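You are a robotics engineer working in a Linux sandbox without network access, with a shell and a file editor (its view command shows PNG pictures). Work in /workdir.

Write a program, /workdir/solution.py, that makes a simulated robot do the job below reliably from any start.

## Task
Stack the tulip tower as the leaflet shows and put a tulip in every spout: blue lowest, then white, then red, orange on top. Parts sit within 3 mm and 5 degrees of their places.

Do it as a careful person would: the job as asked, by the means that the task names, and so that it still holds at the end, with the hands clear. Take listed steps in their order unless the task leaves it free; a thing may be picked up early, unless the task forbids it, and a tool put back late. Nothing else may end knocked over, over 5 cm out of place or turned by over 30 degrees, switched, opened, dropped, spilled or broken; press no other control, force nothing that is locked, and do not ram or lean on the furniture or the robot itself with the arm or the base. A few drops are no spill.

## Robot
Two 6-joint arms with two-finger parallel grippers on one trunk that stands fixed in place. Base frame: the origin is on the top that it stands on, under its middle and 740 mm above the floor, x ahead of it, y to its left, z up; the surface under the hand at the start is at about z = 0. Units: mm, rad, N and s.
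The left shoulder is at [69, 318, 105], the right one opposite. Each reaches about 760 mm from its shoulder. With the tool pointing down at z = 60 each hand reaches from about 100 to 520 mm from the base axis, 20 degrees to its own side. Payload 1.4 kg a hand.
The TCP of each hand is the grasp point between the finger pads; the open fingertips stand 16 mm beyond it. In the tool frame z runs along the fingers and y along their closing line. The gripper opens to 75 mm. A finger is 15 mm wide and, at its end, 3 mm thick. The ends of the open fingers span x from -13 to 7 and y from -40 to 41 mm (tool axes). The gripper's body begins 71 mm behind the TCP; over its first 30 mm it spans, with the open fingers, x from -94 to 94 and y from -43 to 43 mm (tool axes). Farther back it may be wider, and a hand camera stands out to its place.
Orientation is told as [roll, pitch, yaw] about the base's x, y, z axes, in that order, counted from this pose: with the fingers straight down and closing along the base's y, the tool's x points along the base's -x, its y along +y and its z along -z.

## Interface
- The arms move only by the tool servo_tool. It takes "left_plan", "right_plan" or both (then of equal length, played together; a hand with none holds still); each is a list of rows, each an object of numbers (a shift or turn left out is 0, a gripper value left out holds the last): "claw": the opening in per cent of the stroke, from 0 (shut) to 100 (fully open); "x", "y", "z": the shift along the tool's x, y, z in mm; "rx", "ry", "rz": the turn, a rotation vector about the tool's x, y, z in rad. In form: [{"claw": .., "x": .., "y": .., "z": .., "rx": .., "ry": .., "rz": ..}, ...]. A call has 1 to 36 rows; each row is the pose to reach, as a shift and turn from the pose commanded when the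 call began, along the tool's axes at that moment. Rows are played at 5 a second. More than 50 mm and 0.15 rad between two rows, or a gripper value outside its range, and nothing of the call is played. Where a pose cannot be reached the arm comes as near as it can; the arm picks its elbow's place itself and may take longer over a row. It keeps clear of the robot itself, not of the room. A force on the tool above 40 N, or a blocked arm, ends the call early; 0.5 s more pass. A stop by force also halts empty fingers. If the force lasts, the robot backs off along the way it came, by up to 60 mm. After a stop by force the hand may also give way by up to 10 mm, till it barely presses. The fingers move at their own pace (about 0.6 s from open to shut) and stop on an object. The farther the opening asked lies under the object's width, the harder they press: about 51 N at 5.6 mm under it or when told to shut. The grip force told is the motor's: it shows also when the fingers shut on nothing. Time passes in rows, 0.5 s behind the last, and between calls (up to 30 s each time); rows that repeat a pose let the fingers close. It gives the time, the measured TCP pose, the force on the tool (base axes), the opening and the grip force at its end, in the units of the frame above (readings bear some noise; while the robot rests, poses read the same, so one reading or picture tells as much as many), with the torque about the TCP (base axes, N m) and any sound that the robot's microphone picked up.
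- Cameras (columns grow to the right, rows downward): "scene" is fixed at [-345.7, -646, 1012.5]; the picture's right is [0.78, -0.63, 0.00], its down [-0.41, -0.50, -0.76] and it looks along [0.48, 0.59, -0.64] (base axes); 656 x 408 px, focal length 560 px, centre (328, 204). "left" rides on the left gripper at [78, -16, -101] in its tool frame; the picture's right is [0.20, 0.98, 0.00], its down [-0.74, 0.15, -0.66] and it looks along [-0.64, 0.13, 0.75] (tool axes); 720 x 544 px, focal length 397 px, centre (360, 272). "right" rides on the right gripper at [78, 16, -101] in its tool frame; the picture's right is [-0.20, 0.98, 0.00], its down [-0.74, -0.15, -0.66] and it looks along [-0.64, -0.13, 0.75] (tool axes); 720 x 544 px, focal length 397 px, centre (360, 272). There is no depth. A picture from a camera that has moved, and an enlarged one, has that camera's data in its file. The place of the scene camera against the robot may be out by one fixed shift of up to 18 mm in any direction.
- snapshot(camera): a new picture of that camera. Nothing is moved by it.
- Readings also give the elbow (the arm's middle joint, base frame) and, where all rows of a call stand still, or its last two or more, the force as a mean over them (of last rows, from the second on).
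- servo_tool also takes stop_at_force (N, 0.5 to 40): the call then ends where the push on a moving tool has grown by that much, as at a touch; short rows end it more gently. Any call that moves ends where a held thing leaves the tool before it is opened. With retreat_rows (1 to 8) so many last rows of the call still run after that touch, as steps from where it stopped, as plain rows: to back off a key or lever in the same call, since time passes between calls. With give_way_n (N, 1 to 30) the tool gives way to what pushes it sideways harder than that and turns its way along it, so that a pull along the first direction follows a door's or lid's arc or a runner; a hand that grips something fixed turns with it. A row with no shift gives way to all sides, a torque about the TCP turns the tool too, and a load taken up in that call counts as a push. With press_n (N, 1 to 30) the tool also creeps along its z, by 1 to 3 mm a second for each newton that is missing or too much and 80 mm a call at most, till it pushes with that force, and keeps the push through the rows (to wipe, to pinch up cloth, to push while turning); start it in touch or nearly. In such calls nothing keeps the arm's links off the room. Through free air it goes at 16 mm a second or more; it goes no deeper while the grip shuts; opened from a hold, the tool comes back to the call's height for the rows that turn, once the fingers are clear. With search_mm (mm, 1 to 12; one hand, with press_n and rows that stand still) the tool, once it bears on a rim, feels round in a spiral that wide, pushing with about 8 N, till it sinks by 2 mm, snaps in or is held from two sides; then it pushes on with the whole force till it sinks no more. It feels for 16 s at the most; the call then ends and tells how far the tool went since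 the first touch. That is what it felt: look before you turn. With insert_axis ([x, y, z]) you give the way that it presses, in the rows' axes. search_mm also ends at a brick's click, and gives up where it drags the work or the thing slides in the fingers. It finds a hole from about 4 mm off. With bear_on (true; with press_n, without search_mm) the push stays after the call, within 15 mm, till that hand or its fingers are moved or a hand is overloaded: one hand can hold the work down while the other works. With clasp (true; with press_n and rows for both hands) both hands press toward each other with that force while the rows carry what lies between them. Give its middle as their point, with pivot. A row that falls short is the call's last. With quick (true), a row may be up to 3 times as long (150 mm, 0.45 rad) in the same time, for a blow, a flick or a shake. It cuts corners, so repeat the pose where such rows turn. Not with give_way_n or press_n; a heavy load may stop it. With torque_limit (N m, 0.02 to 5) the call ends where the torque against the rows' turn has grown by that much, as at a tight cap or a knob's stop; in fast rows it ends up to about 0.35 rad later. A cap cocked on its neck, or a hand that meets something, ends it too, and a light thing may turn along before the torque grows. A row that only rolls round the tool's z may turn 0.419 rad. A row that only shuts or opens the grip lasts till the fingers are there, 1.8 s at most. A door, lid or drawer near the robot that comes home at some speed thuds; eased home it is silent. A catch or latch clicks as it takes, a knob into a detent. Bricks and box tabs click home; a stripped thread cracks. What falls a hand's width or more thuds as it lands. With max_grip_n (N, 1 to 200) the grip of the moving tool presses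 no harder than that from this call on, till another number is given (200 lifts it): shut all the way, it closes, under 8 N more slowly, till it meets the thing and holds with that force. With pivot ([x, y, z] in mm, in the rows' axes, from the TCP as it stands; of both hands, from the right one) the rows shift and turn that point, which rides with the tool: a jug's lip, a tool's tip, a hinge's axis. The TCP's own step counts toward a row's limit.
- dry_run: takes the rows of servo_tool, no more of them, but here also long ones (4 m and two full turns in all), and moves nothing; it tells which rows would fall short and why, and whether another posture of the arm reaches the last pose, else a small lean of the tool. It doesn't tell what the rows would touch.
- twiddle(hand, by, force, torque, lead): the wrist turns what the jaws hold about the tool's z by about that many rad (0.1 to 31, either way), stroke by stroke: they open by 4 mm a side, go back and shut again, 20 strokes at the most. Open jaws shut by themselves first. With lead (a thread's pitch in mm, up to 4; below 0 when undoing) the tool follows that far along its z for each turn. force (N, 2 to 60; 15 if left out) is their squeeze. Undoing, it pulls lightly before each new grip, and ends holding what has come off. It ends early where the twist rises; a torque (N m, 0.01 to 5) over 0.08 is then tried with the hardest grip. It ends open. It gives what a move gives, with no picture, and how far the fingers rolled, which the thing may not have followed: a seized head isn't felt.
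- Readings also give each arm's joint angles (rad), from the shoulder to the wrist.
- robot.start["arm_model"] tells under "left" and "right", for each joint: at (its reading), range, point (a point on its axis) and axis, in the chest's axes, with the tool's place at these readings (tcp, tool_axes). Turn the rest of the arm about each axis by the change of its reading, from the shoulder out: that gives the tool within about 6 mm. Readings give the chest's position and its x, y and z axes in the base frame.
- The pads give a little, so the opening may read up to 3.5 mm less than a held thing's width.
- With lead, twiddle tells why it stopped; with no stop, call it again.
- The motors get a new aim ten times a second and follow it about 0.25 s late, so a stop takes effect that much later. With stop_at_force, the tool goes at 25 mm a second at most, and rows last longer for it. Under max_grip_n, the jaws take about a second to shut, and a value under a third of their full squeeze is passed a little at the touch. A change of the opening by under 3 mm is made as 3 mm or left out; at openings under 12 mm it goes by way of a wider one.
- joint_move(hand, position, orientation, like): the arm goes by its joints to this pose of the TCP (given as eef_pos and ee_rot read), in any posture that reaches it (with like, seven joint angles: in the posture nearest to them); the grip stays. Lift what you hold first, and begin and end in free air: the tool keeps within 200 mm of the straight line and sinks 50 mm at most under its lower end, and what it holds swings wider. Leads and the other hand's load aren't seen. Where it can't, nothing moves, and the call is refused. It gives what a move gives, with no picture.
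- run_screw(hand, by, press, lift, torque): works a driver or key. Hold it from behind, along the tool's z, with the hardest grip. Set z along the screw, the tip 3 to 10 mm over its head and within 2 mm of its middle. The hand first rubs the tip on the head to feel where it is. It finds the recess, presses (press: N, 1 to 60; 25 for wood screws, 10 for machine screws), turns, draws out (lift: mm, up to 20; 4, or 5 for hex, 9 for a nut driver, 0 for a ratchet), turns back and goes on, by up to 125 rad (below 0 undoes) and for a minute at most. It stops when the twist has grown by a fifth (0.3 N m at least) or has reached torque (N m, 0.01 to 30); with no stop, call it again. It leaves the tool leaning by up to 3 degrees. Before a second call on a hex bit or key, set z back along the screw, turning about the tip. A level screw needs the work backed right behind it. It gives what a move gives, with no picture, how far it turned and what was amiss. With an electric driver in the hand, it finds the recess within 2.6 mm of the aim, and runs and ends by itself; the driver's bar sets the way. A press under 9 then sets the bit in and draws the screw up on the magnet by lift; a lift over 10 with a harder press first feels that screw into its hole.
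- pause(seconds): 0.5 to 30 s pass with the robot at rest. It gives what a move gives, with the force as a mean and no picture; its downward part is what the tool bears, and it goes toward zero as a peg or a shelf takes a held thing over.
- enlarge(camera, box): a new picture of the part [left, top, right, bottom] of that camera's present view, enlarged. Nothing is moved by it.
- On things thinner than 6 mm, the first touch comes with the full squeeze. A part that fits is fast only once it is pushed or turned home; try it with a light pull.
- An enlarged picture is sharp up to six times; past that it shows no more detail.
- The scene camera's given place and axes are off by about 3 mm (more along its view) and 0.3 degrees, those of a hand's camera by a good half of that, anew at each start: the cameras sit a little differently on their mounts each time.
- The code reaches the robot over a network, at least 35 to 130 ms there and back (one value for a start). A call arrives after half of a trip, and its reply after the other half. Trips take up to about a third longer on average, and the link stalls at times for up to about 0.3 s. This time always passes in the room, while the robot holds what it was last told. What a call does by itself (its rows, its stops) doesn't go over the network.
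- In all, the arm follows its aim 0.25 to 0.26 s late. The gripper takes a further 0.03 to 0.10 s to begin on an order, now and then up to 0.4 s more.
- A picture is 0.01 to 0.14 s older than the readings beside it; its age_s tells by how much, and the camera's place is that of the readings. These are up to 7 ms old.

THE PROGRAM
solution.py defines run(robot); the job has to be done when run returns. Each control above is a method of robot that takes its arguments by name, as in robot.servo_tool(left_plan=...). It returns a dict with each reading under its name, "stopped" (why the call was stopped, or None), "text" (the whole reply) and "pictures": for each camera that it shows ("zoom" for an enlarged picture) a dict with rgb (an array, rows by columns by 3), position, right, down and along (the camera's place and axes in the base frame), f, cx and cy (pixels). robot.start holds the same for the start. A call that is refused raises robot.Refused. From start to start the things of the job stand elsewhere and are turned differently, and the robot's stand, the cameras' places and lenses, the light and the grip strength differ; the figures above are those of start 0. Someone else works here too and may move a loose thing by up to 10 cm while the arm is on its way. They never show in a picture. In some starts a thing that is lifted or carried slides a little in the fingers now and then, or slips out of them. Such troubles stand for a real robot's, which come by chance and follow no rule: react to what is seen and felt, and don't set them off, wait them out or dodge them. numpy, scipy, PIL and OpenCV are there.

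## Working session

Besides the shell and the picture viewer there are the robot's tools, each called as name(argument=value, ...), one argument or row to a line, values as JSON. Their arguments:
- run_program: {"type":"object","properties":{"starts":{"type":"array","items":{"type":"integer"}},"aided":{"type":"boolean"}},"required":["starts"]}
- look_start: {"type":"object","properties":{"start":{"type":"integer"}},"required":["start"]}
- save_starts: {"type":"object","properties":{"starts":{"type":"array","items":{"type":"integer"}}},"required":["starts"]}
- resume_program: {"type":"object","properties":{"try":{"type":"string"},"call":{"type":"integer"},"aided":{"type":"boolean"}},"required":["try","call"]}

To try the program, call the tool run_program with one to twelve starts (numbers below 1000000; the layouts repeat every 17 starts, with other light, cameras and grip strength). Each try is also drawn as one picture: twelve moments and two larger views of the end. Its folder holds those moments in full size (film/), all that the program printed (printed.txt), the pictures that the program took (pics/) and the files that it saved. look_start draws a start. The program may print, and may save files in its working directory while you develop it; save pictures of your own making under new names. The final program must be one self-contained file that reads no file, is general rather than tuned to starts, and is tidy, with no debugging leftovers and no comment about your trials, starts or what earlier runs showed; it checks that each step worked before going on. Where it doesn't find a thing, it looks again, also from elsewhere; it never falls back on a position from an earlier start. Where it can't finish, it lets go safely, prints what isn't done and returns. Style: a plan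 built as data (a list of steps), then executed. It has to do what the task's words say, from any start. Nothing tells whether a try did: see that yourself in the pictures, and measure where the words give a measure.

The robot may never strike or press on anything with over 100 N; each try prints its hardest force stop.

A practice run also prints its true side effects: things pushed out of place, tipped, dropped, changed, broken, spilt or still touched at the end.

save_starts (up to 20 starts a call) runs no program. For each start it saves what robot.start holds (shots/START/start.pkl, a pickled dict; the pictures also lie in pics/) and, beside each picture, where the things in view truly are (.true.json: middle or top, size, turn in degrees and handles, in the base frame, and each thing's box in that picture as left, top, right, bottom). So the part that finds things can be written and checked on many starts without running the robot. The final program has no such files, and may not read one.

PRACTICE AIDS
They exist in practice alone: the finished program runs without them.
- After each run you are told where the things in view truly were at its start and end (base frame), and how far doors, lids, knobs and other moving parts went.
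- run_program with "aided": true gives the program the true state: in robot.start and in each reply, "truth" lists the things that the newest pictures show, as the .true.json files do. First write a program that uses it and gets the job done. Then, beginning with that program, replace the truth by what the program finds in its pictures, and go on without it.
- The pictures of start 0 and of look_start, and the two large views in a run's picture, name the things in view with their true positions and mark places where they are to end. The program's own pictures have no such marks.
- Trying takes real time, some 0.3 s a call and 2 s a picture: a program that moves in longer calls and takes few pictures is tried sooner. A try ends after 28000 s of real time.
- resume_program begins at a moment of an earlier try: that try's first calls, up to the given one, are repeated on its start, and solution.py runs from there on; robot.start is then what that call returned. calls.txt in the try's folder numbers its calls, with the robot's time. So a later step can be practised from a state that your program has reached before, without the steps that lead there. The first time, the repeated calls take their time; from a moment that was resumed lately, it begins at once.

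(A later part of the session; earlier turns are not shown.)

```bash
cd /workdir/dev && ls -la && cat mk.sh && cat p1_geometry.py p2_shapes.py
```

```text
total 604
drwxr-xr-x 2 agent agent   4096 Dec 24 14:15 .
drwxr-xr-x 8 agent agent   4096 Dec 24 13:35 ..
-rw-r--r-- 1 agent agent   3277 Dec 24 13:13 cal0.py
-rw-r--r-- 1 agent agent   3076 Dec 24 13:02 cal1.py
-rw-r--r-- 1 agent agent    874 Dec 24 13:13 cal2.py
-rw-r--r-- 1 agent agent   1366 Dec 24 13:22 cal3.py
-rw-r--r-- 1 agent agent   2044 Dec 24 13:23 cal4.py
-rw-r--r-- 1 agent agent   1662 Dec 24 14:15 dv.py
-rw-r--r-- 1 agent agent 218484 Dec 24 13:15 err0.pkl
-rw-r--r-- 1 agent agent   1775 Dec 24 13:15 err1.py
-rw-r--r-- 1 agent agent 218484 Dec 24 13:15 err17.pkl
-rw-r--r-- 1 agent agent   2016 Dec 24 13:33 err2.py
-rw-r--r-- 1 agent agent   1890 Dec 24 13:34 err3.py
-rw-r--r-- 1 agent agent    198 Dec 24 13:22 g1.py
-rw-r--r-- 1 agent agent   1106 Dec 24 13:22 g2.py
-rw-r--r-- 1 agent agent    294 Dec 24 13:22 g3.py
-rw-r--r-- 1 agent agent    936 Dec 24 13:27 g4.py
-rw-r--r-- 1 agent agent   3460 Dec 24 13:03 kin0.py
-rwxr-xr-x 1 agent agent    239 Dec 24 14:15 mk.sh
-rw-r--r-- 1 agent agent   2534 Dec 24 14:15 p1_geometry.py
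-rw-r--r-- 1 agent agent   9367 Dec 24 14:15 p2_shapes.py
-rw-r--r-- 1 agent agent   5689 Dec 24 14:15 p3_parts.py
-rw-r--r-- 1 agent agent  13967 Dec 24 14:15 p4_vision.py
-rw-r--r-- 1 agent agent   3926 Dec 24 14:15 p4b_finding.py
-rw-r--r-- 1 agent agent   4990 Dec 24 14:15 p5_kinematics.py
-rw-r--r-- 1 agent agent  10386 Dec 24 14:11 p6_arm.py
-rw-r--r-- 1 agent agent   5565 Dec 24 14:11 p7_paths.py
-rw-r--r-- 1 agent agent   1808 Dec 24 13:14 par.pkl
-rw-r--r-- 1 agent agent   1004 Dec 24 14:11 t1.py
-rw-r--r-- 1 agent agent    389 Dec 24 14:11 t2.py
-rw-r--r-- 1 agent agent   1337 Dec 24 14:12 t3.py
-rw-r--r-- 1 agent agent   1501 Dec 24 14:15 t4.py
-rw-r--r-- 1 agent agent   1636 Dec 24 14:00 x1.py
-rw-r--r-- 1 agent agent   1622 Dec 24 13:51 x2.py
-rw-r--r-- 1 agent agent   2398 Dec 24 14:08 x3.py
#!/bin/bash
# usage: mk.sh [extra files]  -> /workdir/solution.py
cd /workdir/dev
cat $(ls p[0-9]*_*.py | tr _ ! | LC_ALL=C sort | tr ! _) "$@" > /workdir/solution.py
python -m py_compile /workdir/solution.py && wc -l /workdir/solution.py
import contextlib
import itertools
from dataclasses import dataclass, field

import cv2
import numpy as np
from scipy import linalg, ndimage
from scipy.sparse import csgraph
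from scipy.spatial import ConvexHull
from scipy.spatial.distance import cdist
from scipy.spatial.transform import Rotation

# ---------------------------------------------------------------- geometry (mm, rad, 4 x 4 poses)

EX, EY, EZ = np.eye(3)
DEG = np.pi / 180


def unit(v):
    v = np.asarray(v, float)
    return v / np.maximum(np.linalg.norm(v, axis=-1, keepdims=True), 1e-9)


def norm(v):
    return np.linalg.norm(v, axis=-1)


def rot(vector):
    return Rotation.from_rotvec(np.asarray(vector, float)).as_matrix()


def rotvec(matrix):
    return Rotation.from_matrix(matrix).as_rotvec()


def frame(position=(0, 0, 0), turn=np.eye(3)):
    position, turn = np.asarray(position, float), np.asarray(turn, float)
    pose = np.zeros(np.broadcast_shapes(position.shape[:-1], turn.shape[:-2]) + (4, 4))
    pose[..., :3, :3], pose[..., :3, 3], pose[..., 3, 3] = turn, position, 1
    return pose


def spin(vector):
    return frame(turn=rot(vector))


def inv(pose):
    back = np.swapaxes(pose[..., :3, :3], -1, -2)
    return frame(-(back @ pose[..., :3, 3:])[..., 0], back)


def place(pose, points):
    return np.asarray(points, float) @ pose[:3, :3].T + pose[:3, 3]


def shifted(pose, by):
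    return frame(by) @ pose


def nudged(pose, step, centre):
    """The pose turned by step[3:] about a centre and shifted by step[:3]."""
    return frame(centre + step[:3]) @ spin(step[3:]) @ frame(-centre) @ pose


def offset(start, end, centre):
    """The step with which nudged() takes start to end."""
    change = end @ inv(start)
    return np.r_[place(change, centre) - centre, rotvec(change[:3, :3])]


def turn_between(a, b):
    a, b = unit(a), unit(b)
    return unit(np.cross(a, b)) * np.arctan2(norm(np.cross(a, b)), a @ b)


def angle_between(a, b):
    return np.arccos(np.clip(np.sum(unit(a) * unit(b), -1), -1, 1))


def along(position, axis):
    """A frame at a position with its z along an axis."""
    return frame(position, rot(turn_between(EZ, axis)) if unit(axis)[2] > -0.999 else rot(EX * np.pi))


def blend(start, end, share):
    step = offset(start, end, start[:3, 3])
    return nudged(start, step * share, start[:3, 3])


def ring(count):
    angle = (np.arange(count) + 0.5) * 2 * np.pi / count
    return np.c_[np.cos(angle), np.sin(angle), np.zeros(count)]


QUARTERS = [spin(EZ * k * np.pi / 2) for k in range(4)]


# ---------------------------------------------------------------- shapes: convex solids and their edges

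OTHER, WHITE, BLUE, GREEN, RED, ORANGE, YELLOW, BEECH, BLACK, PAINTED, BLOSSOM = range(11)
PLANES = 16
PETALS = ring(6)[:, :2]
HALF_MOTIF = [[(0.5, 1), (0.37, 1), (0.5, 0.845)], [(0.5, 0), (0.37, 0), (0.5, 0.135)],
              [(0.4, 0.307), (0.222, 0.382), (0.044, 0.278), (0.246, 0.235)], PETALS * (0.103, 0.142) + (0.28, 0.605)]
MOTIF = (HALF_MOTIF + [np.multiply(outline, (-1, 1)) for outline in HALF_MOTIF]
         + [[(-0.106, 0.265), (0.106, 0.265), (0.064, 0.052), (-0.064, 0.052)], PETALS * (0.133, 0.183) + (0, 0.775)])


class Shape:
    """Convex solids for sight lines and clearance, their visible edges, and beads (spheres) that fill them."""

    def __init__(self, spacing=2.0):
        self.spacing = spacing
        self.planes, self.corners, self.paints = [], [], []
        self.marks, self.limbs, self.beads = [], [], []

    def hull(self, corners, paint):
        corners = np.asarray(corners, float)
        planes = np.unique(ConvexHull(corners).equations.round(5), axis=0)
        self.planes.append(np.resize(planes, (PLANES, 4)))
        self.corners.append(corners)
        self.paints.append(paint)

    def count(self, length):
        return max(1, round(length / self.spacing))

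    def line(self, start, end, towards=(0, 0, 0), facing=(0, 0, 0)):
        """A straight edge. A painted one has its blue side towards, on a face that looks along facing."""
        start, end = np.asarray(start, float), np.asarray(end, float)
        count = self.count(norm(end - start))
        for share in (np.arange(count) + 0.5) / count:
            self.marks.append(np.r_[start + share * (end - start), unit(end - start), towards, facing])

    def circle(self, pose, radius):
        for out in ring(self.count(2 * np.pi * radius)):
            self.marks.append(np.r_[place(pose, out * radius), pose[:3, :3] @ np.cross(EZ, out), np.zeros(6)])

    def box(self, low, high, paint, pose=np.eye(4), bevel=0.0):
        corners = np.array(list(itertools.product(*zip(low, high))), float)
        self.hull(place(pose, corners), paint)
        if bevel is not None:
            inner = place(pose, corners - np.sign(corners - corners.mean(0)) * bevel)
            for i, bit in itertools.product(range(8), (1, 2, 4)):
                if not i & bit:
                    self.line(inner[i], inner[i | bit])

    def string(self, start, end, radius, step=None):
        count = int(np.ceil(norm(np.subtract(end, start)) / (step or max(1.3 * radius, 6)))) + 1
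        self.beads += [np.r_[point, radius] for point in np.linspace(start, end, count)]

    def foot(self, width, height):
        """A square plug with a chamfered end."""
        low, high = (width / 2 - 1.6) * np.array([1, 1, 0]), width / 2 * np.array([1, 1, 0])
        self.hull([place(quarter, p) for quarter in QUARTERS for p in (low, high + 1.7 * EZ, high + height * EZ)], WHITE)
        for quarter, turned in zip(QUARTERS, QUARTERS[1:] + QUARTERS[:1]):
            for corner in (low, high + 1.7 * EZ):
                self.line(place(quarter, corner), place(turned, corner))
            self.line(place(quarter, high + 1.7 * EZ), place(quarter, high + height * EZ))

    def block(self, width, foot, top, paint, bevel=0.0):
        self.box((-width / 2, -width / 2, foot), (width / 2, width / 2, top), paint, bevel=bevel)

    def rim(self, width, hollow, foot, top, paint, bevel=0.0):
        """Four walls round a square recess."""
        for quarter in QUARTERS:
            self.box((hollow / 2, -width / 2, foot), (width / 2, width / 2, top), paint, quarter, None)
            for half in (width / 2 - bevel, hollow / 2 + bevel):
                for a, b in (((-half, top - bevel), (half, top - bevel)), ((-half, foot), (half, foot)),
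                             ((half, foot), (half, top - bevel))):
                    self.line(place(quarter, (half, *a)), place(quarter, (half, *b)))

    def lathe(self, pose, profile, circles=(), outlined=True):
        """A turned body from rows of (height, radius, paint up to the next row)."""
        for (z0, r0, paint), (z1, r1, _) in zip(profile, profile[1:]):
            self.hull(place(pose, np.r_[ring(12) * r0 + EZ * z0, ring(12) * r1 + EZ * z1]), paint)
            count = self.count(z1 - z0) if outlined else 0
            for share in (np.arange(count) + 0.5) / max(count, 1):
                self.limbs.append(np.r_[place(pose, EZ * (z0 + share * (z1 - z0))), pose[:3, 2],
                                        r0 + share * (r1 - r0), (r1 - r0) / (z1 - z0)])
        for height, radius in circles:
            self.circle(pose @ frame(EZ * height), radius)

    def decorate(self, width, span, foot, top):
        """The blue motif, span wide, on the four sides of a block."""
        for quarter, outline in itertools.product(QUARTERS, MOTIF):
            points = place(quarter, [(width / 2, u * span, foot + v * (top - foot)) for u, v in outline])
            for a, b in zip(points, np.roll(points, -1, 0)):
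                inward = np.cross(quarter[:3, 0], unit(b - a))
                self.line(a, b, inward * np.sign(inward @ (points.mean(0) - a)), quarter[:3, 0])

    def done(self):
        self.planes, self.paints = np.array(self.planes), np.array(self.paints)
        self.centres = np.array([(c.min(0) + c.max(0)) / 2 for c in self.corners])
        self.radii = np.array([norm(c - m).max() for c, m in zip(self.corners, self.centres)])
        self.marks, self.limbs = np.reshape(self.marks, (-1, 12)), np.reshape(self.limbs, (-1, 8))
        self.beads = np.reshape(self.beads, (-1, 4))
        self.vertices = np.concatenate(self.corners)
        self.middle = (self.vertices.min(0) + self.vertices.max(0)) / 2
        self.reach = norm(self.vertices - self.middle).max()
        return self

    def edges(self, eye):
        """Rows of (point, tangent, blue side, face normal) with the outlines as seen from eye."""
        centre, axis, radius, slope = self.limbs[:, :3], self.limbs[:, 3:6], self.limbs[:, 6], self.limbs[:, 7]
        height = np.sum((eye - centre) * axis, 1)
        across = eye - centre - height[:, None] * axis
        cos = np.clip((radius + slope * height) / np.maximum(norm(across), 1e-6), -1, 1)[:, None]
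        rows = [self.marks]
        for side in (1, -1):
            out = cos * unit(across) + side * np.sqrt(1 - cos ** 2) * np.cross(axis, unit(across))
            tangent = unit(axis + slope[:, None] * out) * (abs(cos) < 0.97)
            rows.append(np.c_[centre + radius[:, None] * out, tangent, np.zeros((len(out), 6))])
        return np.concatenate(rows)


class Solids:
    """Shapes at their poses, gathered for ray casts and distances."""

    def __init__(self, placed):
        placed = list(placed)
        planes = [np.zeros((0, PLANES, 4))] + [shape.planes @ inv(pose) for shape, pose in placed]
        self.planes = np.concatenate(planes).astype(np.float32)
        self.centres = np.concatenate([np.zeros((0, 3))] + [place(pose, shape.centres) for shape, pose in placed])
        self.radii = np.concatenate([[]] + [shape.radii for shape, _ in placed])
        self.paints = np.concatenate([[]] + [shape.paints for shape, _ in placed]).astype(int)
        self.middles = np.reshape([place(pose, shape.middle) for shape, pose in placed], (-1, 3))
        self.reaches = np.array([shape.reach for shape, _ in placed])
        self.firsts = np.cumsum([0] + [len(shape.radii) for shape, _ in placed])

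    def cast(self, eye, rays, shrink=0.0):
        """Distance to the first solid along each unit ray (inf for none), and its number (-1)."""
        to = self.centres - eye
        ray, solid = np.nonzero(np.maximum(rays @ to.T, 0) ** 2 >= np.sum(to ** 2, 1) - self.radii ** 2)
        start = (self.planes @ np.r_[eye, 1].astype(np.float32))[solid] + np.float32(shrink)
        rate = (self.planes[solid, :, :3] @ rays[ray, :, None].astype(np.float32))[..., 0]
        cut = -start / np.where(abs(rate) < 1e-7, 1e-7, rate)
        enter = np.where(rate <= -1e-7, cut, 0).max(1, initial=0)
        leave = np.where(rate > -1e-7, cut, np.inf).min(1, initial=np.inf)
        hits = np.flatnonzero((enter > 0) & (enter < leave))
        hits = hits[np.argsort(-enter[hits])]
        depth, which = np.full(len(rays), np.inf), np.full(len(rays), -1)
        depth[ray[hits]], which[ray[hits]] = enter[hits], solid[hits]
        return depth, which

    def distance(self, points, most):
        """Distance from each point to the nearest solid, no more than that point's most."""
        nearest = np.array(most, float)
        point, group = np.nonzero(cdist(points, self.middles) < self.reaches + nearest[:, None])
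        counts = np.diff(self.firsts)[group]
        point = np.repeat(point, counts)
        solid = np.arange(len(point)) + np.repeat(self.firsts[group] + counts - np.cumsum(counts), counts)
        rough = norm(points[point] - self.centres[solid]) - self.radii[solid]
        point, solid, rough = (column[rough < nearest[point]] for column in (point, solid, rough))
        planes = self.planes[solid]
        gaps = (planes[..., :3] @ points[point, :, None].astype(np.float32))[..., 0] + planes[..., 3]
        np.minimum.at(nearest, point, np.maximum(gaps.max(1, initial=-np.inf), rough))
        return nearest
```

```bash
cd /workdir/dev && cat p3_parts.py p4_vision.py
```

```text
# ---------------------------------------------------------------- the things of the job; origins are at their feet

SPOUT_LEAN = 35 * DEG
SPOUT = [(-36, 4, WHITE), (-32, 7.2, WHITE), (-8.9, 7.2, BLUE), (-5.4, 7.2, WHITE), (0, 8.7, WHITE)]
SPOUT_CIRCLES = [(-8.9, 7.2), (-5.4, 7.2), (0, 8.7), (0, 6.2)]


def spout_frames(width):
    """The mouths of a tier's spouts, z pointing out of them."""
    mouth = frame((width / np.sqrt(2) + 21.1, 0, 45.9), rot(EY * SPOUT_LEAN))
    return [quarter @ spin(EZ * np.pi / 4) @ mouth for quarter in QUARTERS]


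def tier_shape(width, foot, hollow):
    shape = Shape()
    shape.foot(foot, 9)
    shape.block(width, 9, 50.8, PAINTED, 0.3)
    shape.decorate(width, 0.809 * width, 13.6, 45.3)
    shape.rim(width + 0.5, hollow, 50.8, 58, BLUE, 0.2)
    for mouth in spout_frames(width):
        shape.lathe(mouth, SPOUT, SPOUT_CIRCLES)
        shape.string(place(mouth, -29 * EZ), place(mouth, -5 * EZ), 9)
    for quarter in QUARTERS:
        shape.string(place(quarter, (width / 2 - 11, width / 2 - 11, 12)),
                     place(quarter, (width / 2 - 11, width / 2 - 11, 48)), 14)
    return shape.done()


def plinth_shape():
    shape = Shape(3.0)
    shape.block(114.3, 0, 13, WHITE, 0.5)
    shape.block(105.9, 13, 15.5, BLUE, 0.2)
    shape.block(90, 15.5, 51.8, PAINTED, 0.5)
    shape.decorate(90, 73, 20.1, 47.5)
    shape.rim(79.2, 45.4, 51.8, 60, WHITE, 0.4)
    return shape.done()


def spire_shape():
    shape = Shape(1.2)
    shape.foot(25.8, 7.6)
    shape.block(33.3, 7.6, 29.8, PAINTED, 0.4)
    shape.decorate(33.3, 26.8, 10.3, 27.5)
    neck = [(29.8, 13.6, BLUE), (36.3, 7.25, WHITE), (61.1, 7.25, BLUE), (64.8, 7.25, WHITE), (70, 8.6, WHITE)]
    shape.lathe(np.eye(4), neck, [row[:2] for row in neck] + [(70, 6)])
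    shape.string(40 * EZ, 64 * EZ, 9)
    shape.string(17 * EZ, 17 * EZ, 22)
    return shape.done()


TULIP_HEAD = [(83, 3.5), (84.5, 7.5), (87, 9.5), (91, 11.2), (96, 12), (101, 11.9), (107, 11)]
TULIP_MIDDLE, TULIP_TOP = 98, 115
RACK_HOLES = [np.array([x, y, 8.5]) for x in (-23, 23) for y in (-69, -23, 23, 69)]
RACK_DEPTH = 23.5


def add_tulip(shape, pose, paint):
    shape.lathe(pose, [(0, 1.4, GREEN), (1.6, 2.7, GREEN), (83, 2.7, GREEN)], [(0, 1.2)])
    shape.lathe(pose, [(*row, paint) for row in TULIP_HEAD])
    shape.lathe(pose, [(107, 11, BLACK), (TULIP_TOP, 9.5, BLACK)], outlined=False)


def tulip_shape(paint):
    shape = Shape(1.5)
    add_tulip(shape, np.eye(4), paint)
    shape.string(3 * EZ, 80 * EZ, 3.5, 7)
    shape.string(94 * EZ, 105 * EZ, 12)
    return shape.done()


def rack_shape(filled=False):
    """The holder alone, or with tulips of no known colour in all its holes."""
    shape = Shape(3.0)
    shape.box((-42.4, -88.3, 0), (42.4, 88.3, 32), BEECH, bevel=0.3)
    for hole in RACK_HOLES:
        shape.circle(frame(hole + RACK_DEPTH * EZ), 3.6)
        if filled:
            add_tulip(shape, frame(hole), BLOSSOM)
    return shape.done()


def leaflet_shape():
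    shape = Shape(8.0)
    shape.box((0, -202, 0), (1.5, 202, 305), WHITE, spin(EY * 0.52), 0)
    shape.box((2, -202, 0), (150, 202, 1.5), OTHER, bevel=None)
    return shape.done()


def resting_poses(shape, balance):
    """The poses in which a shape can lie on the table, tipped about its y; balance is the height of its weight."""
    outline = shape.vertices[:, [0, 2]]
    hull, poses = ConvexHull(outline), []
    for (x, z, depth), ends in zip(hull.equations, hull.simplices):
        first, second = (outline[ends] - (0, balance)) @ (z, -x)
        if first * second < 0 and x > -1e-6 and abs(first - second) > 15:
            turn = spin(EY * np.arctan2(x, -z))
            poses.append(shifted(turn, -place(turn, shape.middle) * (1, 1, 0) - depth * EZ))
    return sorted(poses, key=lambda pose: -pose[2, 2])


@dataclass(eq=False)
class Kind:
    """What a thing looks like, how it can lie, where to take it, and the seats that it offers to others."""
    name: str
    shape: Shape
    telltales: tuple
    turns: int = 4
    rests: list = field(default_factory=lambda: [np.eye(4)])
    width: float = 0.0
    hold: float = 0.0
    seats: dict = field(default_factory=dict)

    @property
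    def is_tulip(self):
        return self.turns > 4

    @property
    def opening(self):
        return min(self.width + (15 if self.is_tulip else 22), OPEN_GAP)


def tier_kind(name, width, foot, hollow):
    shape = tier_shape(width, foot, hollow)
    seats = {"top": [frame(50.8 * EZ)], "spout": [mouth @ frame(-SPOUT_DEPTH * EZ) for mouth in spout_frames(width)]}
    return Kind(name, shape, (BLUE, WHITE), 4, resting_poses(shape, 31), width, 40, seats)


def tulip_kind(name, paint):
    shape = tulip_shape(paint)
    return Kind(name, shape, (paint, GREEN), 24, resting_poses(shape, 82), 23, TULIP_MIDDLE)


OPEN_GAP = 75.0
SPOUT_DEPTH = 30.0
PLINTH = Kind("plinth", plinth_shape(), (BLUE, WHITE), seats={"top": [frame(51.8 * EZ)]})
LARGE = tier_kind("large tier", 58, 44, 40.8)
MEDIUM = tier_kind("medium tier", 50, 39.3, 33.5)
SMALL = tier_kind("small tier", 42, 32, 27)
SPIRE = Kind("spire", spire_shape(), (BLUE, WHITE), 4, resting_poses(spire_shape(), 24), 33.3, 25,
             {"spout": [frame((70 - SPOUT_DEPTH) * EZ)]})
TULIPS = {paint: tulip_kind(name + " tulip", paint) for paint, name in
          ((BLUE, "blue"), (WHITE, "white"), (RED, "red"), (ORANGE, "orange"), (YELLOW, "yellow"))}
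SOME_TULIP = tulip_kind("tulip", BLOSSOM)
RACK = Kind("holder", rack_shape(), (BEECH, BEECH), 2, seats={"hole": [frame(hole) for hole in RACK_HOLES]})
FULL_RACK = Kind("holder", rack_shape(filled=True), (RED, YELLOW), 2)
LEAFLET = Kind("leaflet", leaflet_shape(), (WHITE, WHITE), 1)


# ---------------------------------------------------------------- vision: fitting shapes to pictures

def ramp(value, low, high):
    return np.clip((value - low) / (high - low), 0, 1)


def spread(shift, turn):
    """A covariance from standard deviations in mm and degrees."""
    return np.diag(np.r_[np.broadcast_to(shift, 3), np.broadcast_to(turn, 3) * DEG] ** 2)


@dataclass(eq=False)
class Body:
    """A pose on a parent. Its doubt is a covariance of steps about the pivot, in the parent's axes."""
    local: np.ndarray
    doubt: np.ndarray = None
    shape: Shape = None
    pivot: np.ndarray = None
    parent: "Body" = None

    @property
    def pose(self):
        return self.local if self.parent is None else self.parent.pose @ self.local

    @property
    def anchor(self):
        return place(self.local, self.shape.middle if self.pivot is None else self.pivot)

    @property
    def centre(self):
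        return place(self.pose, self.shape.middle)

    def chain(self):
        """Itself and its parents, as far as they are in doubt."""
        return ([] if self.doubt is None else [self]) + (self.parent.chain() if self.parent else [])

    def lever(self, points):
        """The shift of each point for a step of this body."""
        base = np.eye(4) if self.parent is None else self.parent.pose
        arms = place(inv(base), points) - self.anchor
        turns = np.cross(np.eye(3), arms[:, None]).transpose(0, 2, 1)
        return base[:3, :3] @ np.concatenate([np.broadcast_to(np.eye(3), turns.shape), turns], 2)


def camera_pose(picture):
    axes = np.array([picture[name] for name in ("right", "down", "along")], float).T
    return frame(picture["position"], rot(rotvec(axes)))


class Lens:
    """How a camera's picture maps the room."""

    def __init__(self, name, picture, camera):
        self.name, self.camera = name, camera
        self.f, self.centre = picture["f"], np.array([picture["cx"], picture["cy"]]) - 0.5
        self.size = np.array(np.shape(picture["rgb"])[1::-1])

    @property
    def pose(self):
        return self.camera.pose

    @property
    def eye(self):
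        return self.pose[:3, 3]

    def project(self, points):
        local = (points - self.eye) @ self.pose[:3, :3]
        return local[..., :2] / np.maximum(local[..., 2:], 1) * self.f + self.centre

    def rays(self, pixels):
        return unit(np.c_[(pixels - self.centre) / self.f, np.ones(len(pixels))] @ self.pose[:3, :3].T)

    def shows(self, pixels, margin=2):
        return np.all((pixels >= margin) & (pixels < self.size - margin), -1)

    def scale(self, points):
        """Pixels to a mm."""
        return self.f / norm(points - self.eye)

    def sees(self, points, solids, depth=0.0):
        """Which points lie in the picture with nothing before them, or nothing nearer than depth."""
        free = solids.cast(self.eye, unit(points - self.eye))[0] > norm(points - self.eye) - depth
        return free & self.shows(self.project(points))


class View(Lens):
    """A picture, and for each pixel how well it fits each paint."""

    def __init__(self, name, picture, camera):
        super().__init__(name, picture, camera)
        self.rgb = np.asarray(picture["rgb"], np.float32)
        red, green, blue = cv2.split(cv2.GaussianBlur(self.rgb, (0, 0), 0.8))
        light = (red + green + blue) / 3 + 12
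        cool, leafy = (blue - red) / light, (green - (red + blue) / 2) / light
        self.tones = cv2.merge([np.log(light), cool * 0.9, leafy * 1.2])
        hue = (green - blue) / np.maximum(red - blue, 1)
        warm = ramp(-cool, 0.5, 0.9)
        paint = [np.ones_like(light)] * 11
        paint[WHITE] = ramp(-abs(cool), -0.5, -0.22) * ramp(light, 45, 85)
        paint[BLUE] = ramp(cool, 0.1, 0.4)
        paint[GREEN] = ramp((green - np.maximum(red, blue)) / light, -0.02, 0.18)
        paint[RED] = warm * ramp(-hue, -0.2, -0.1)
        paint[ORANGE] = ramp(-cool, 0.8, 1.2) * ramp(hue, 0.1, 0.2) * ramp(-hue, -0.62, -0.5)
        paint[YELLOW] = ramp(-cool, 0.8, 1.1) * ramp(hue, 0.55, 0.68)
        paint[BEECH] = ramp(-cool, 0.15, 0.35) * ramp(hue, 0.35, 0.48)
        paint[BLACK] = ramp(-light, -110, -60) * ramp(-abs(cool), -0.45, -0.25)
        paint[PAINTED] = np.maximum(paint[WHITE], 0.7 * paint[BLUE])
        paint[BLOSSOM] = np.max([paint[k] for k in TULIPS], 0)
        self.paint = np.array(paint)

    def paint_at(self, paints, pixels):
        x, y = np.moveaxis(np.clip(np.rint(pixels).astype(int), 0, self.size - 1), -1, 0)
        return self.paint[paints, y, x]

    def agreement(self, edges, pixels, gap):
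        """How well the paints on the two sides of pixels (edges by any number) are those expected."""
        step = edges.normals[:, None] * gap
        first, second = edges.paints[:, :1], edges.paints[:, 1:]
        a, b = self.paint_at(first, pixels - step), self.paint_at(second, pixels + step)
        spill_a = self.paint_at(first, pixels + step) * (first != OTHER)
        spill_b = self.paint_at(second, pixels - step) * (second != OTHER)
        spill = np.where((first == OTHER) | (second == OTHER), spill_a + spill_b, spill_a * spill_b)
        return a * b * (1 - 0.75 * spill) * self.shows(pixels)


class Edges:
    """The edge points of a shape that a view can see, with the paints expected on their two sides."""

    def __init__(self, view, shape, pose, solids, most=500):
        rows = shape.edges(place(inv(pose), view.eye))
        points = place(pose, rows[:, :3])
        tangents, towards, facing = (rows[:, k:k + 3] @ pose[:3, :3].T for k in (3, 6, 9))
        sight, pixels = unit(points - view.eye), view.project(points)
        painted = norm(facing) > 0
        keep = np.flatnonzero(view.shows(pixels, -0.15 * view.size[1]) & (norm(np.cross(sight, tangents)) > 0.25)
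                              & (~painted | (np.sum(sight * facing, 1) < -0.25)))
        if len(keep) > 3 * most:
            keep = keep[np.sort(np.argsort(keep * 0.618034 % 1)[:3 * most])]
        points, pixels, painted = points[keep], pixels[keep], painted[keep]
        normals = unit(view.project(points + 0.1 * tangents[keep]) - pixels)[:, ::-1] * [-1, 1]
        normals[np.sum((view.project(points + 0.1 * towards[keep]) - pixels) * normals, 1) < 0] *= -1
        depth = norm(points - view.eye)
        gap = normals * np.maximum(1.1 * view.f / depth, 0.7)[:, None]
        hit, which = solids.cast(view.eye, view.rays(np.r_[pixels - gap, pixels + gap]))
        hit, which = hit.reshape(2, -1).T - depth[:, None], which.reshape(2, -1).T
        paints = np.where(which < 0, OTHER, solids.paints[which])
        paints[painted] = WHITE, BLUE
        plain = np.where(paints == PAINTED, WHITE, paints)
        alike = plain[:, 0] == plain[:, 1]
        clear = solids.cast(view.eye, unit(points - view.eye), 0.7)[0] > depth - 0.3
        seen = clear & (hit.max(1) > -4) & (hit.min(1) > -9) & (hit.min(1) < 6) & (plain != BLACK).all(1)
        seen = np.flatnonzero(seen)
        seen = seen[np.sort(np.argsort(seen * 0.618034 % 1)[:most])]
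        self.rows, self.points, self.pixels, self.normals = keep[seen], points[seen], pixels[seen], normals[seen]
        self.paints, self.weights = paints[seen], np.where(alike, 0.3, 1.0)[seen]
        self.scale = view.f / np.median(depth) if len(depth) else 1.0

    def pull(self, view):
        """Pixels along each normal for a shift of its point."""
        local = (self.points - view.eye) @ view.pose[:3, :3]
        pull = np.c_[self.normals, -np.sum(self.normals * local[:, :2], 1) / local[:, 2]] * view.f / local[:, 2:]
        return pull @ view.pose[:3, :3].T

    def profile(self, view, reach, step):
        """The evidence for each edge at offsets along its normal."""
        offsets = np.arange(-reach - step, reach + 1.5 * step, step)
        pixels = (self.pixels[:, None] + self.normals[:, None] * offsets[:, None]).astype(np.float32)
        aside = (self.normals[:, None, ::-1] * [1.2, -1.2]).astype(np.float32)
        tones = sum(cv2.remap(view.tones, pixels + k * aside, None, cv2.INTER_LINEAR, borderMode=cv2.BORDER_REPLICATE)
                    for k in (-1, 0, 1)) / 3
        change = norm(tones[:, 2:] - tones[:, :-2]) / min(step, 1.5)
        peak = change / (ndimage.maximum_filter1d(change, 2 * round(1.5 / step) + 1) + 1e-6)
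        strength = change ** 2 / (change ** 2 + 0.15 ** 2) * peak ** 6
        gap = max(1.8, step, min(0.7 * self.scale, 3))
        return offsets[1:-1], strength * (0.04 + 0.96 * view.agreement(self, pixels[:, 1:-1], gap))


def match(view, edges, blur):
    """For each edge: the offset to the picture's edge within about blur pixels, and the trust in it."""
    offsets, evidence = edges.profile(view, 2.5 * blur + 1, max(0.5, blur / 5))
    near = evidence * np.exp(-0.5 * (offsets / blur) ** 2)
    sharp = near ** 2 + 1e-12
    return sharp @ offsets / sharp.sum(1), near.max(1)


def best_shift(view, groups, reach):
    """The shift in the picture, up to reach pixels, that lays the edges best on its paints, and how well."""
    step = max(reach / 14, 1.2)
    line = np.arange(-int(reach / step), int(reach / step) + 1) * step
    grid = np.stack(np.meshgrid(line, line), -1).reshape(-1, 2)
    grid = grid[norm(grid) <= reach]
    score = sum(edges.weights @ view.agreement(edges, edges.pixels[:, None] + grid, 1.2 * step) for edges in groups)
    best = np.argmax(score * (1 - 0.15 * (norm(grid) / reach) ** 2))
    return grid[best], score[best] / (sum(edges.weights.sum() for edges in groups) + 5)


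def solids_of(bodies):
    return Solids((body.shape, body.pose) for body in bodies)


class Fit:
    """Moves the doubtful bodies and cameras till the shapes lie on the pictures' edges.

    Sightings are pairs of a view and bodies that are sought in it together, as far off as the doubt allows.
    Others are bodies that may hide them.
    """

    def __init__(self, sightings, others, blurs=(0, 6, 4, 3, 2, 1.5, 1.5)):
        sought = [body for _, bodies in sightings for body in bodies]
        free = dict.fromkeys(link for body in sought + [view.camera for view, _ in sightings] for link in body.chain())
        self.slots = {body: slice(6 * k, 6 * k + 6) for k, body in enumerate(free)}
        self.before = {body: (body.local, body.doubt) for body in free}
        self.found = {}
        if not free:
            return
        self.doubt = linalg.block_diag(*[body.doubt for body in free])
        known = np.linalg.inv(self.doubt)
        for blur in blurs:
            normal = known.copy()
            pull = known @ np.concatenate([offset(body.local, self.before[body][0], body.anchor) for body in free])
            solids = solids_of(dict.fromkeys(sought + list(others)))
            for view, bodies in sightings:
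                for rows, gaps, weights in self.measure(view, bodies, solids, blur):
                    normal += rows.T @ (rows * weights[:, None])
                    pull += rows.T @ (weights * gaps)
            self.doubt = np.linalg.inv(normal)
            for body, slot in self.slots.items():
                body.local = nudged(body.local, self.doubt[slot] @ pull, body.anchor)
        for body, slot in self.slots.items():
            body.doubt = self.doubt[slot, slot]

    def measure(self, view, bodies, solids, blur):
        """Rows of the least squares problem; without blur, from a search for all the bodies at once."""
        most = (360 if len(bodies) < 3 else 160) // (1 if blur else 2)
        near = [body for body in bodies
                if view.shows(view.project(body.centre), -body.shape.reach * view.scale(body.centre))]
        groups = {body: Edges(view, body.shape, body.pose, solids, most) for body in near}
        groups = {body: edges for body, edges in groups.items() if len(edges.points)}
        self.found.update({(view, body): (0, 0) for body in bodies})
        if groups and not blur:
            body = max(groups, key=lambda body: len(groups[body].points))
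            across = np.eye(3) - np.outer(*[unit(body.centre - view.eye)] * 2)
            doubt = np.linalg.eigvalsh(across @ self.doubt_between(body, view.camera, body.centre) @ across)[-1]
            shift, _ = best_shift(view, groups.values(), min(3 + 3 * np.sqrt(doubt), 70) * groups[body].scale)
        for body, edges in groups.items():
            gaps, trust = match(view, edges, blur) if blur else (edges.normals @ shift, 1.0)
            expected = edges.weights * view.shows(edges.pixels)
            self.found[view, body] = expected.sum(), np.sum(expected * trust)
            rows = (edges.pull(view)[:, None] @ self.relative(body, view.camera, edges.points))[:, 0]
            yield rows, gaps, expected * trust / (2 + (0.5 * edges.scale) ** 2 + ((blur or 8) - 1.5) ** 2)

    def relative(self, body, other, points):
        """The shift of points of one body against another, for steps of all that is fitted."""
        rows = np.zeros((len(points), 3, 6 * len(self.slots)))
        for owner, sign in ((body, 1), (other, -1)):
            for link in owner.chain():
                if link in self.slots:
                    rows[..., self.slots[link]] += sign * link.lever(points)
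        return rows

    def doubt_between(self, body, other, point):
        rows = self.relative(body, other, point[None])[0]
        return rows @ self.doubt @ rows.T

    def expected(self, body=None, view=None):
        """How many edges should show, of one body or in one view if given."""
        return sum(n for (v, b), (n, _) in self.found.items() if body in (None, b) and view in (None, v))

    def share(self, body=None, view=None):
        """The share of those edges that do show."""
        seen = sum(n for (v, b), (_, n) in self.found.items() if body in (None, b) and view in (None, v))
        return seen / (self.expected(body, view) + 5)

    def undo(self):
        for body, (local, doubt) in self.before.items():
            body.local, body.doubt = local, doubt
```

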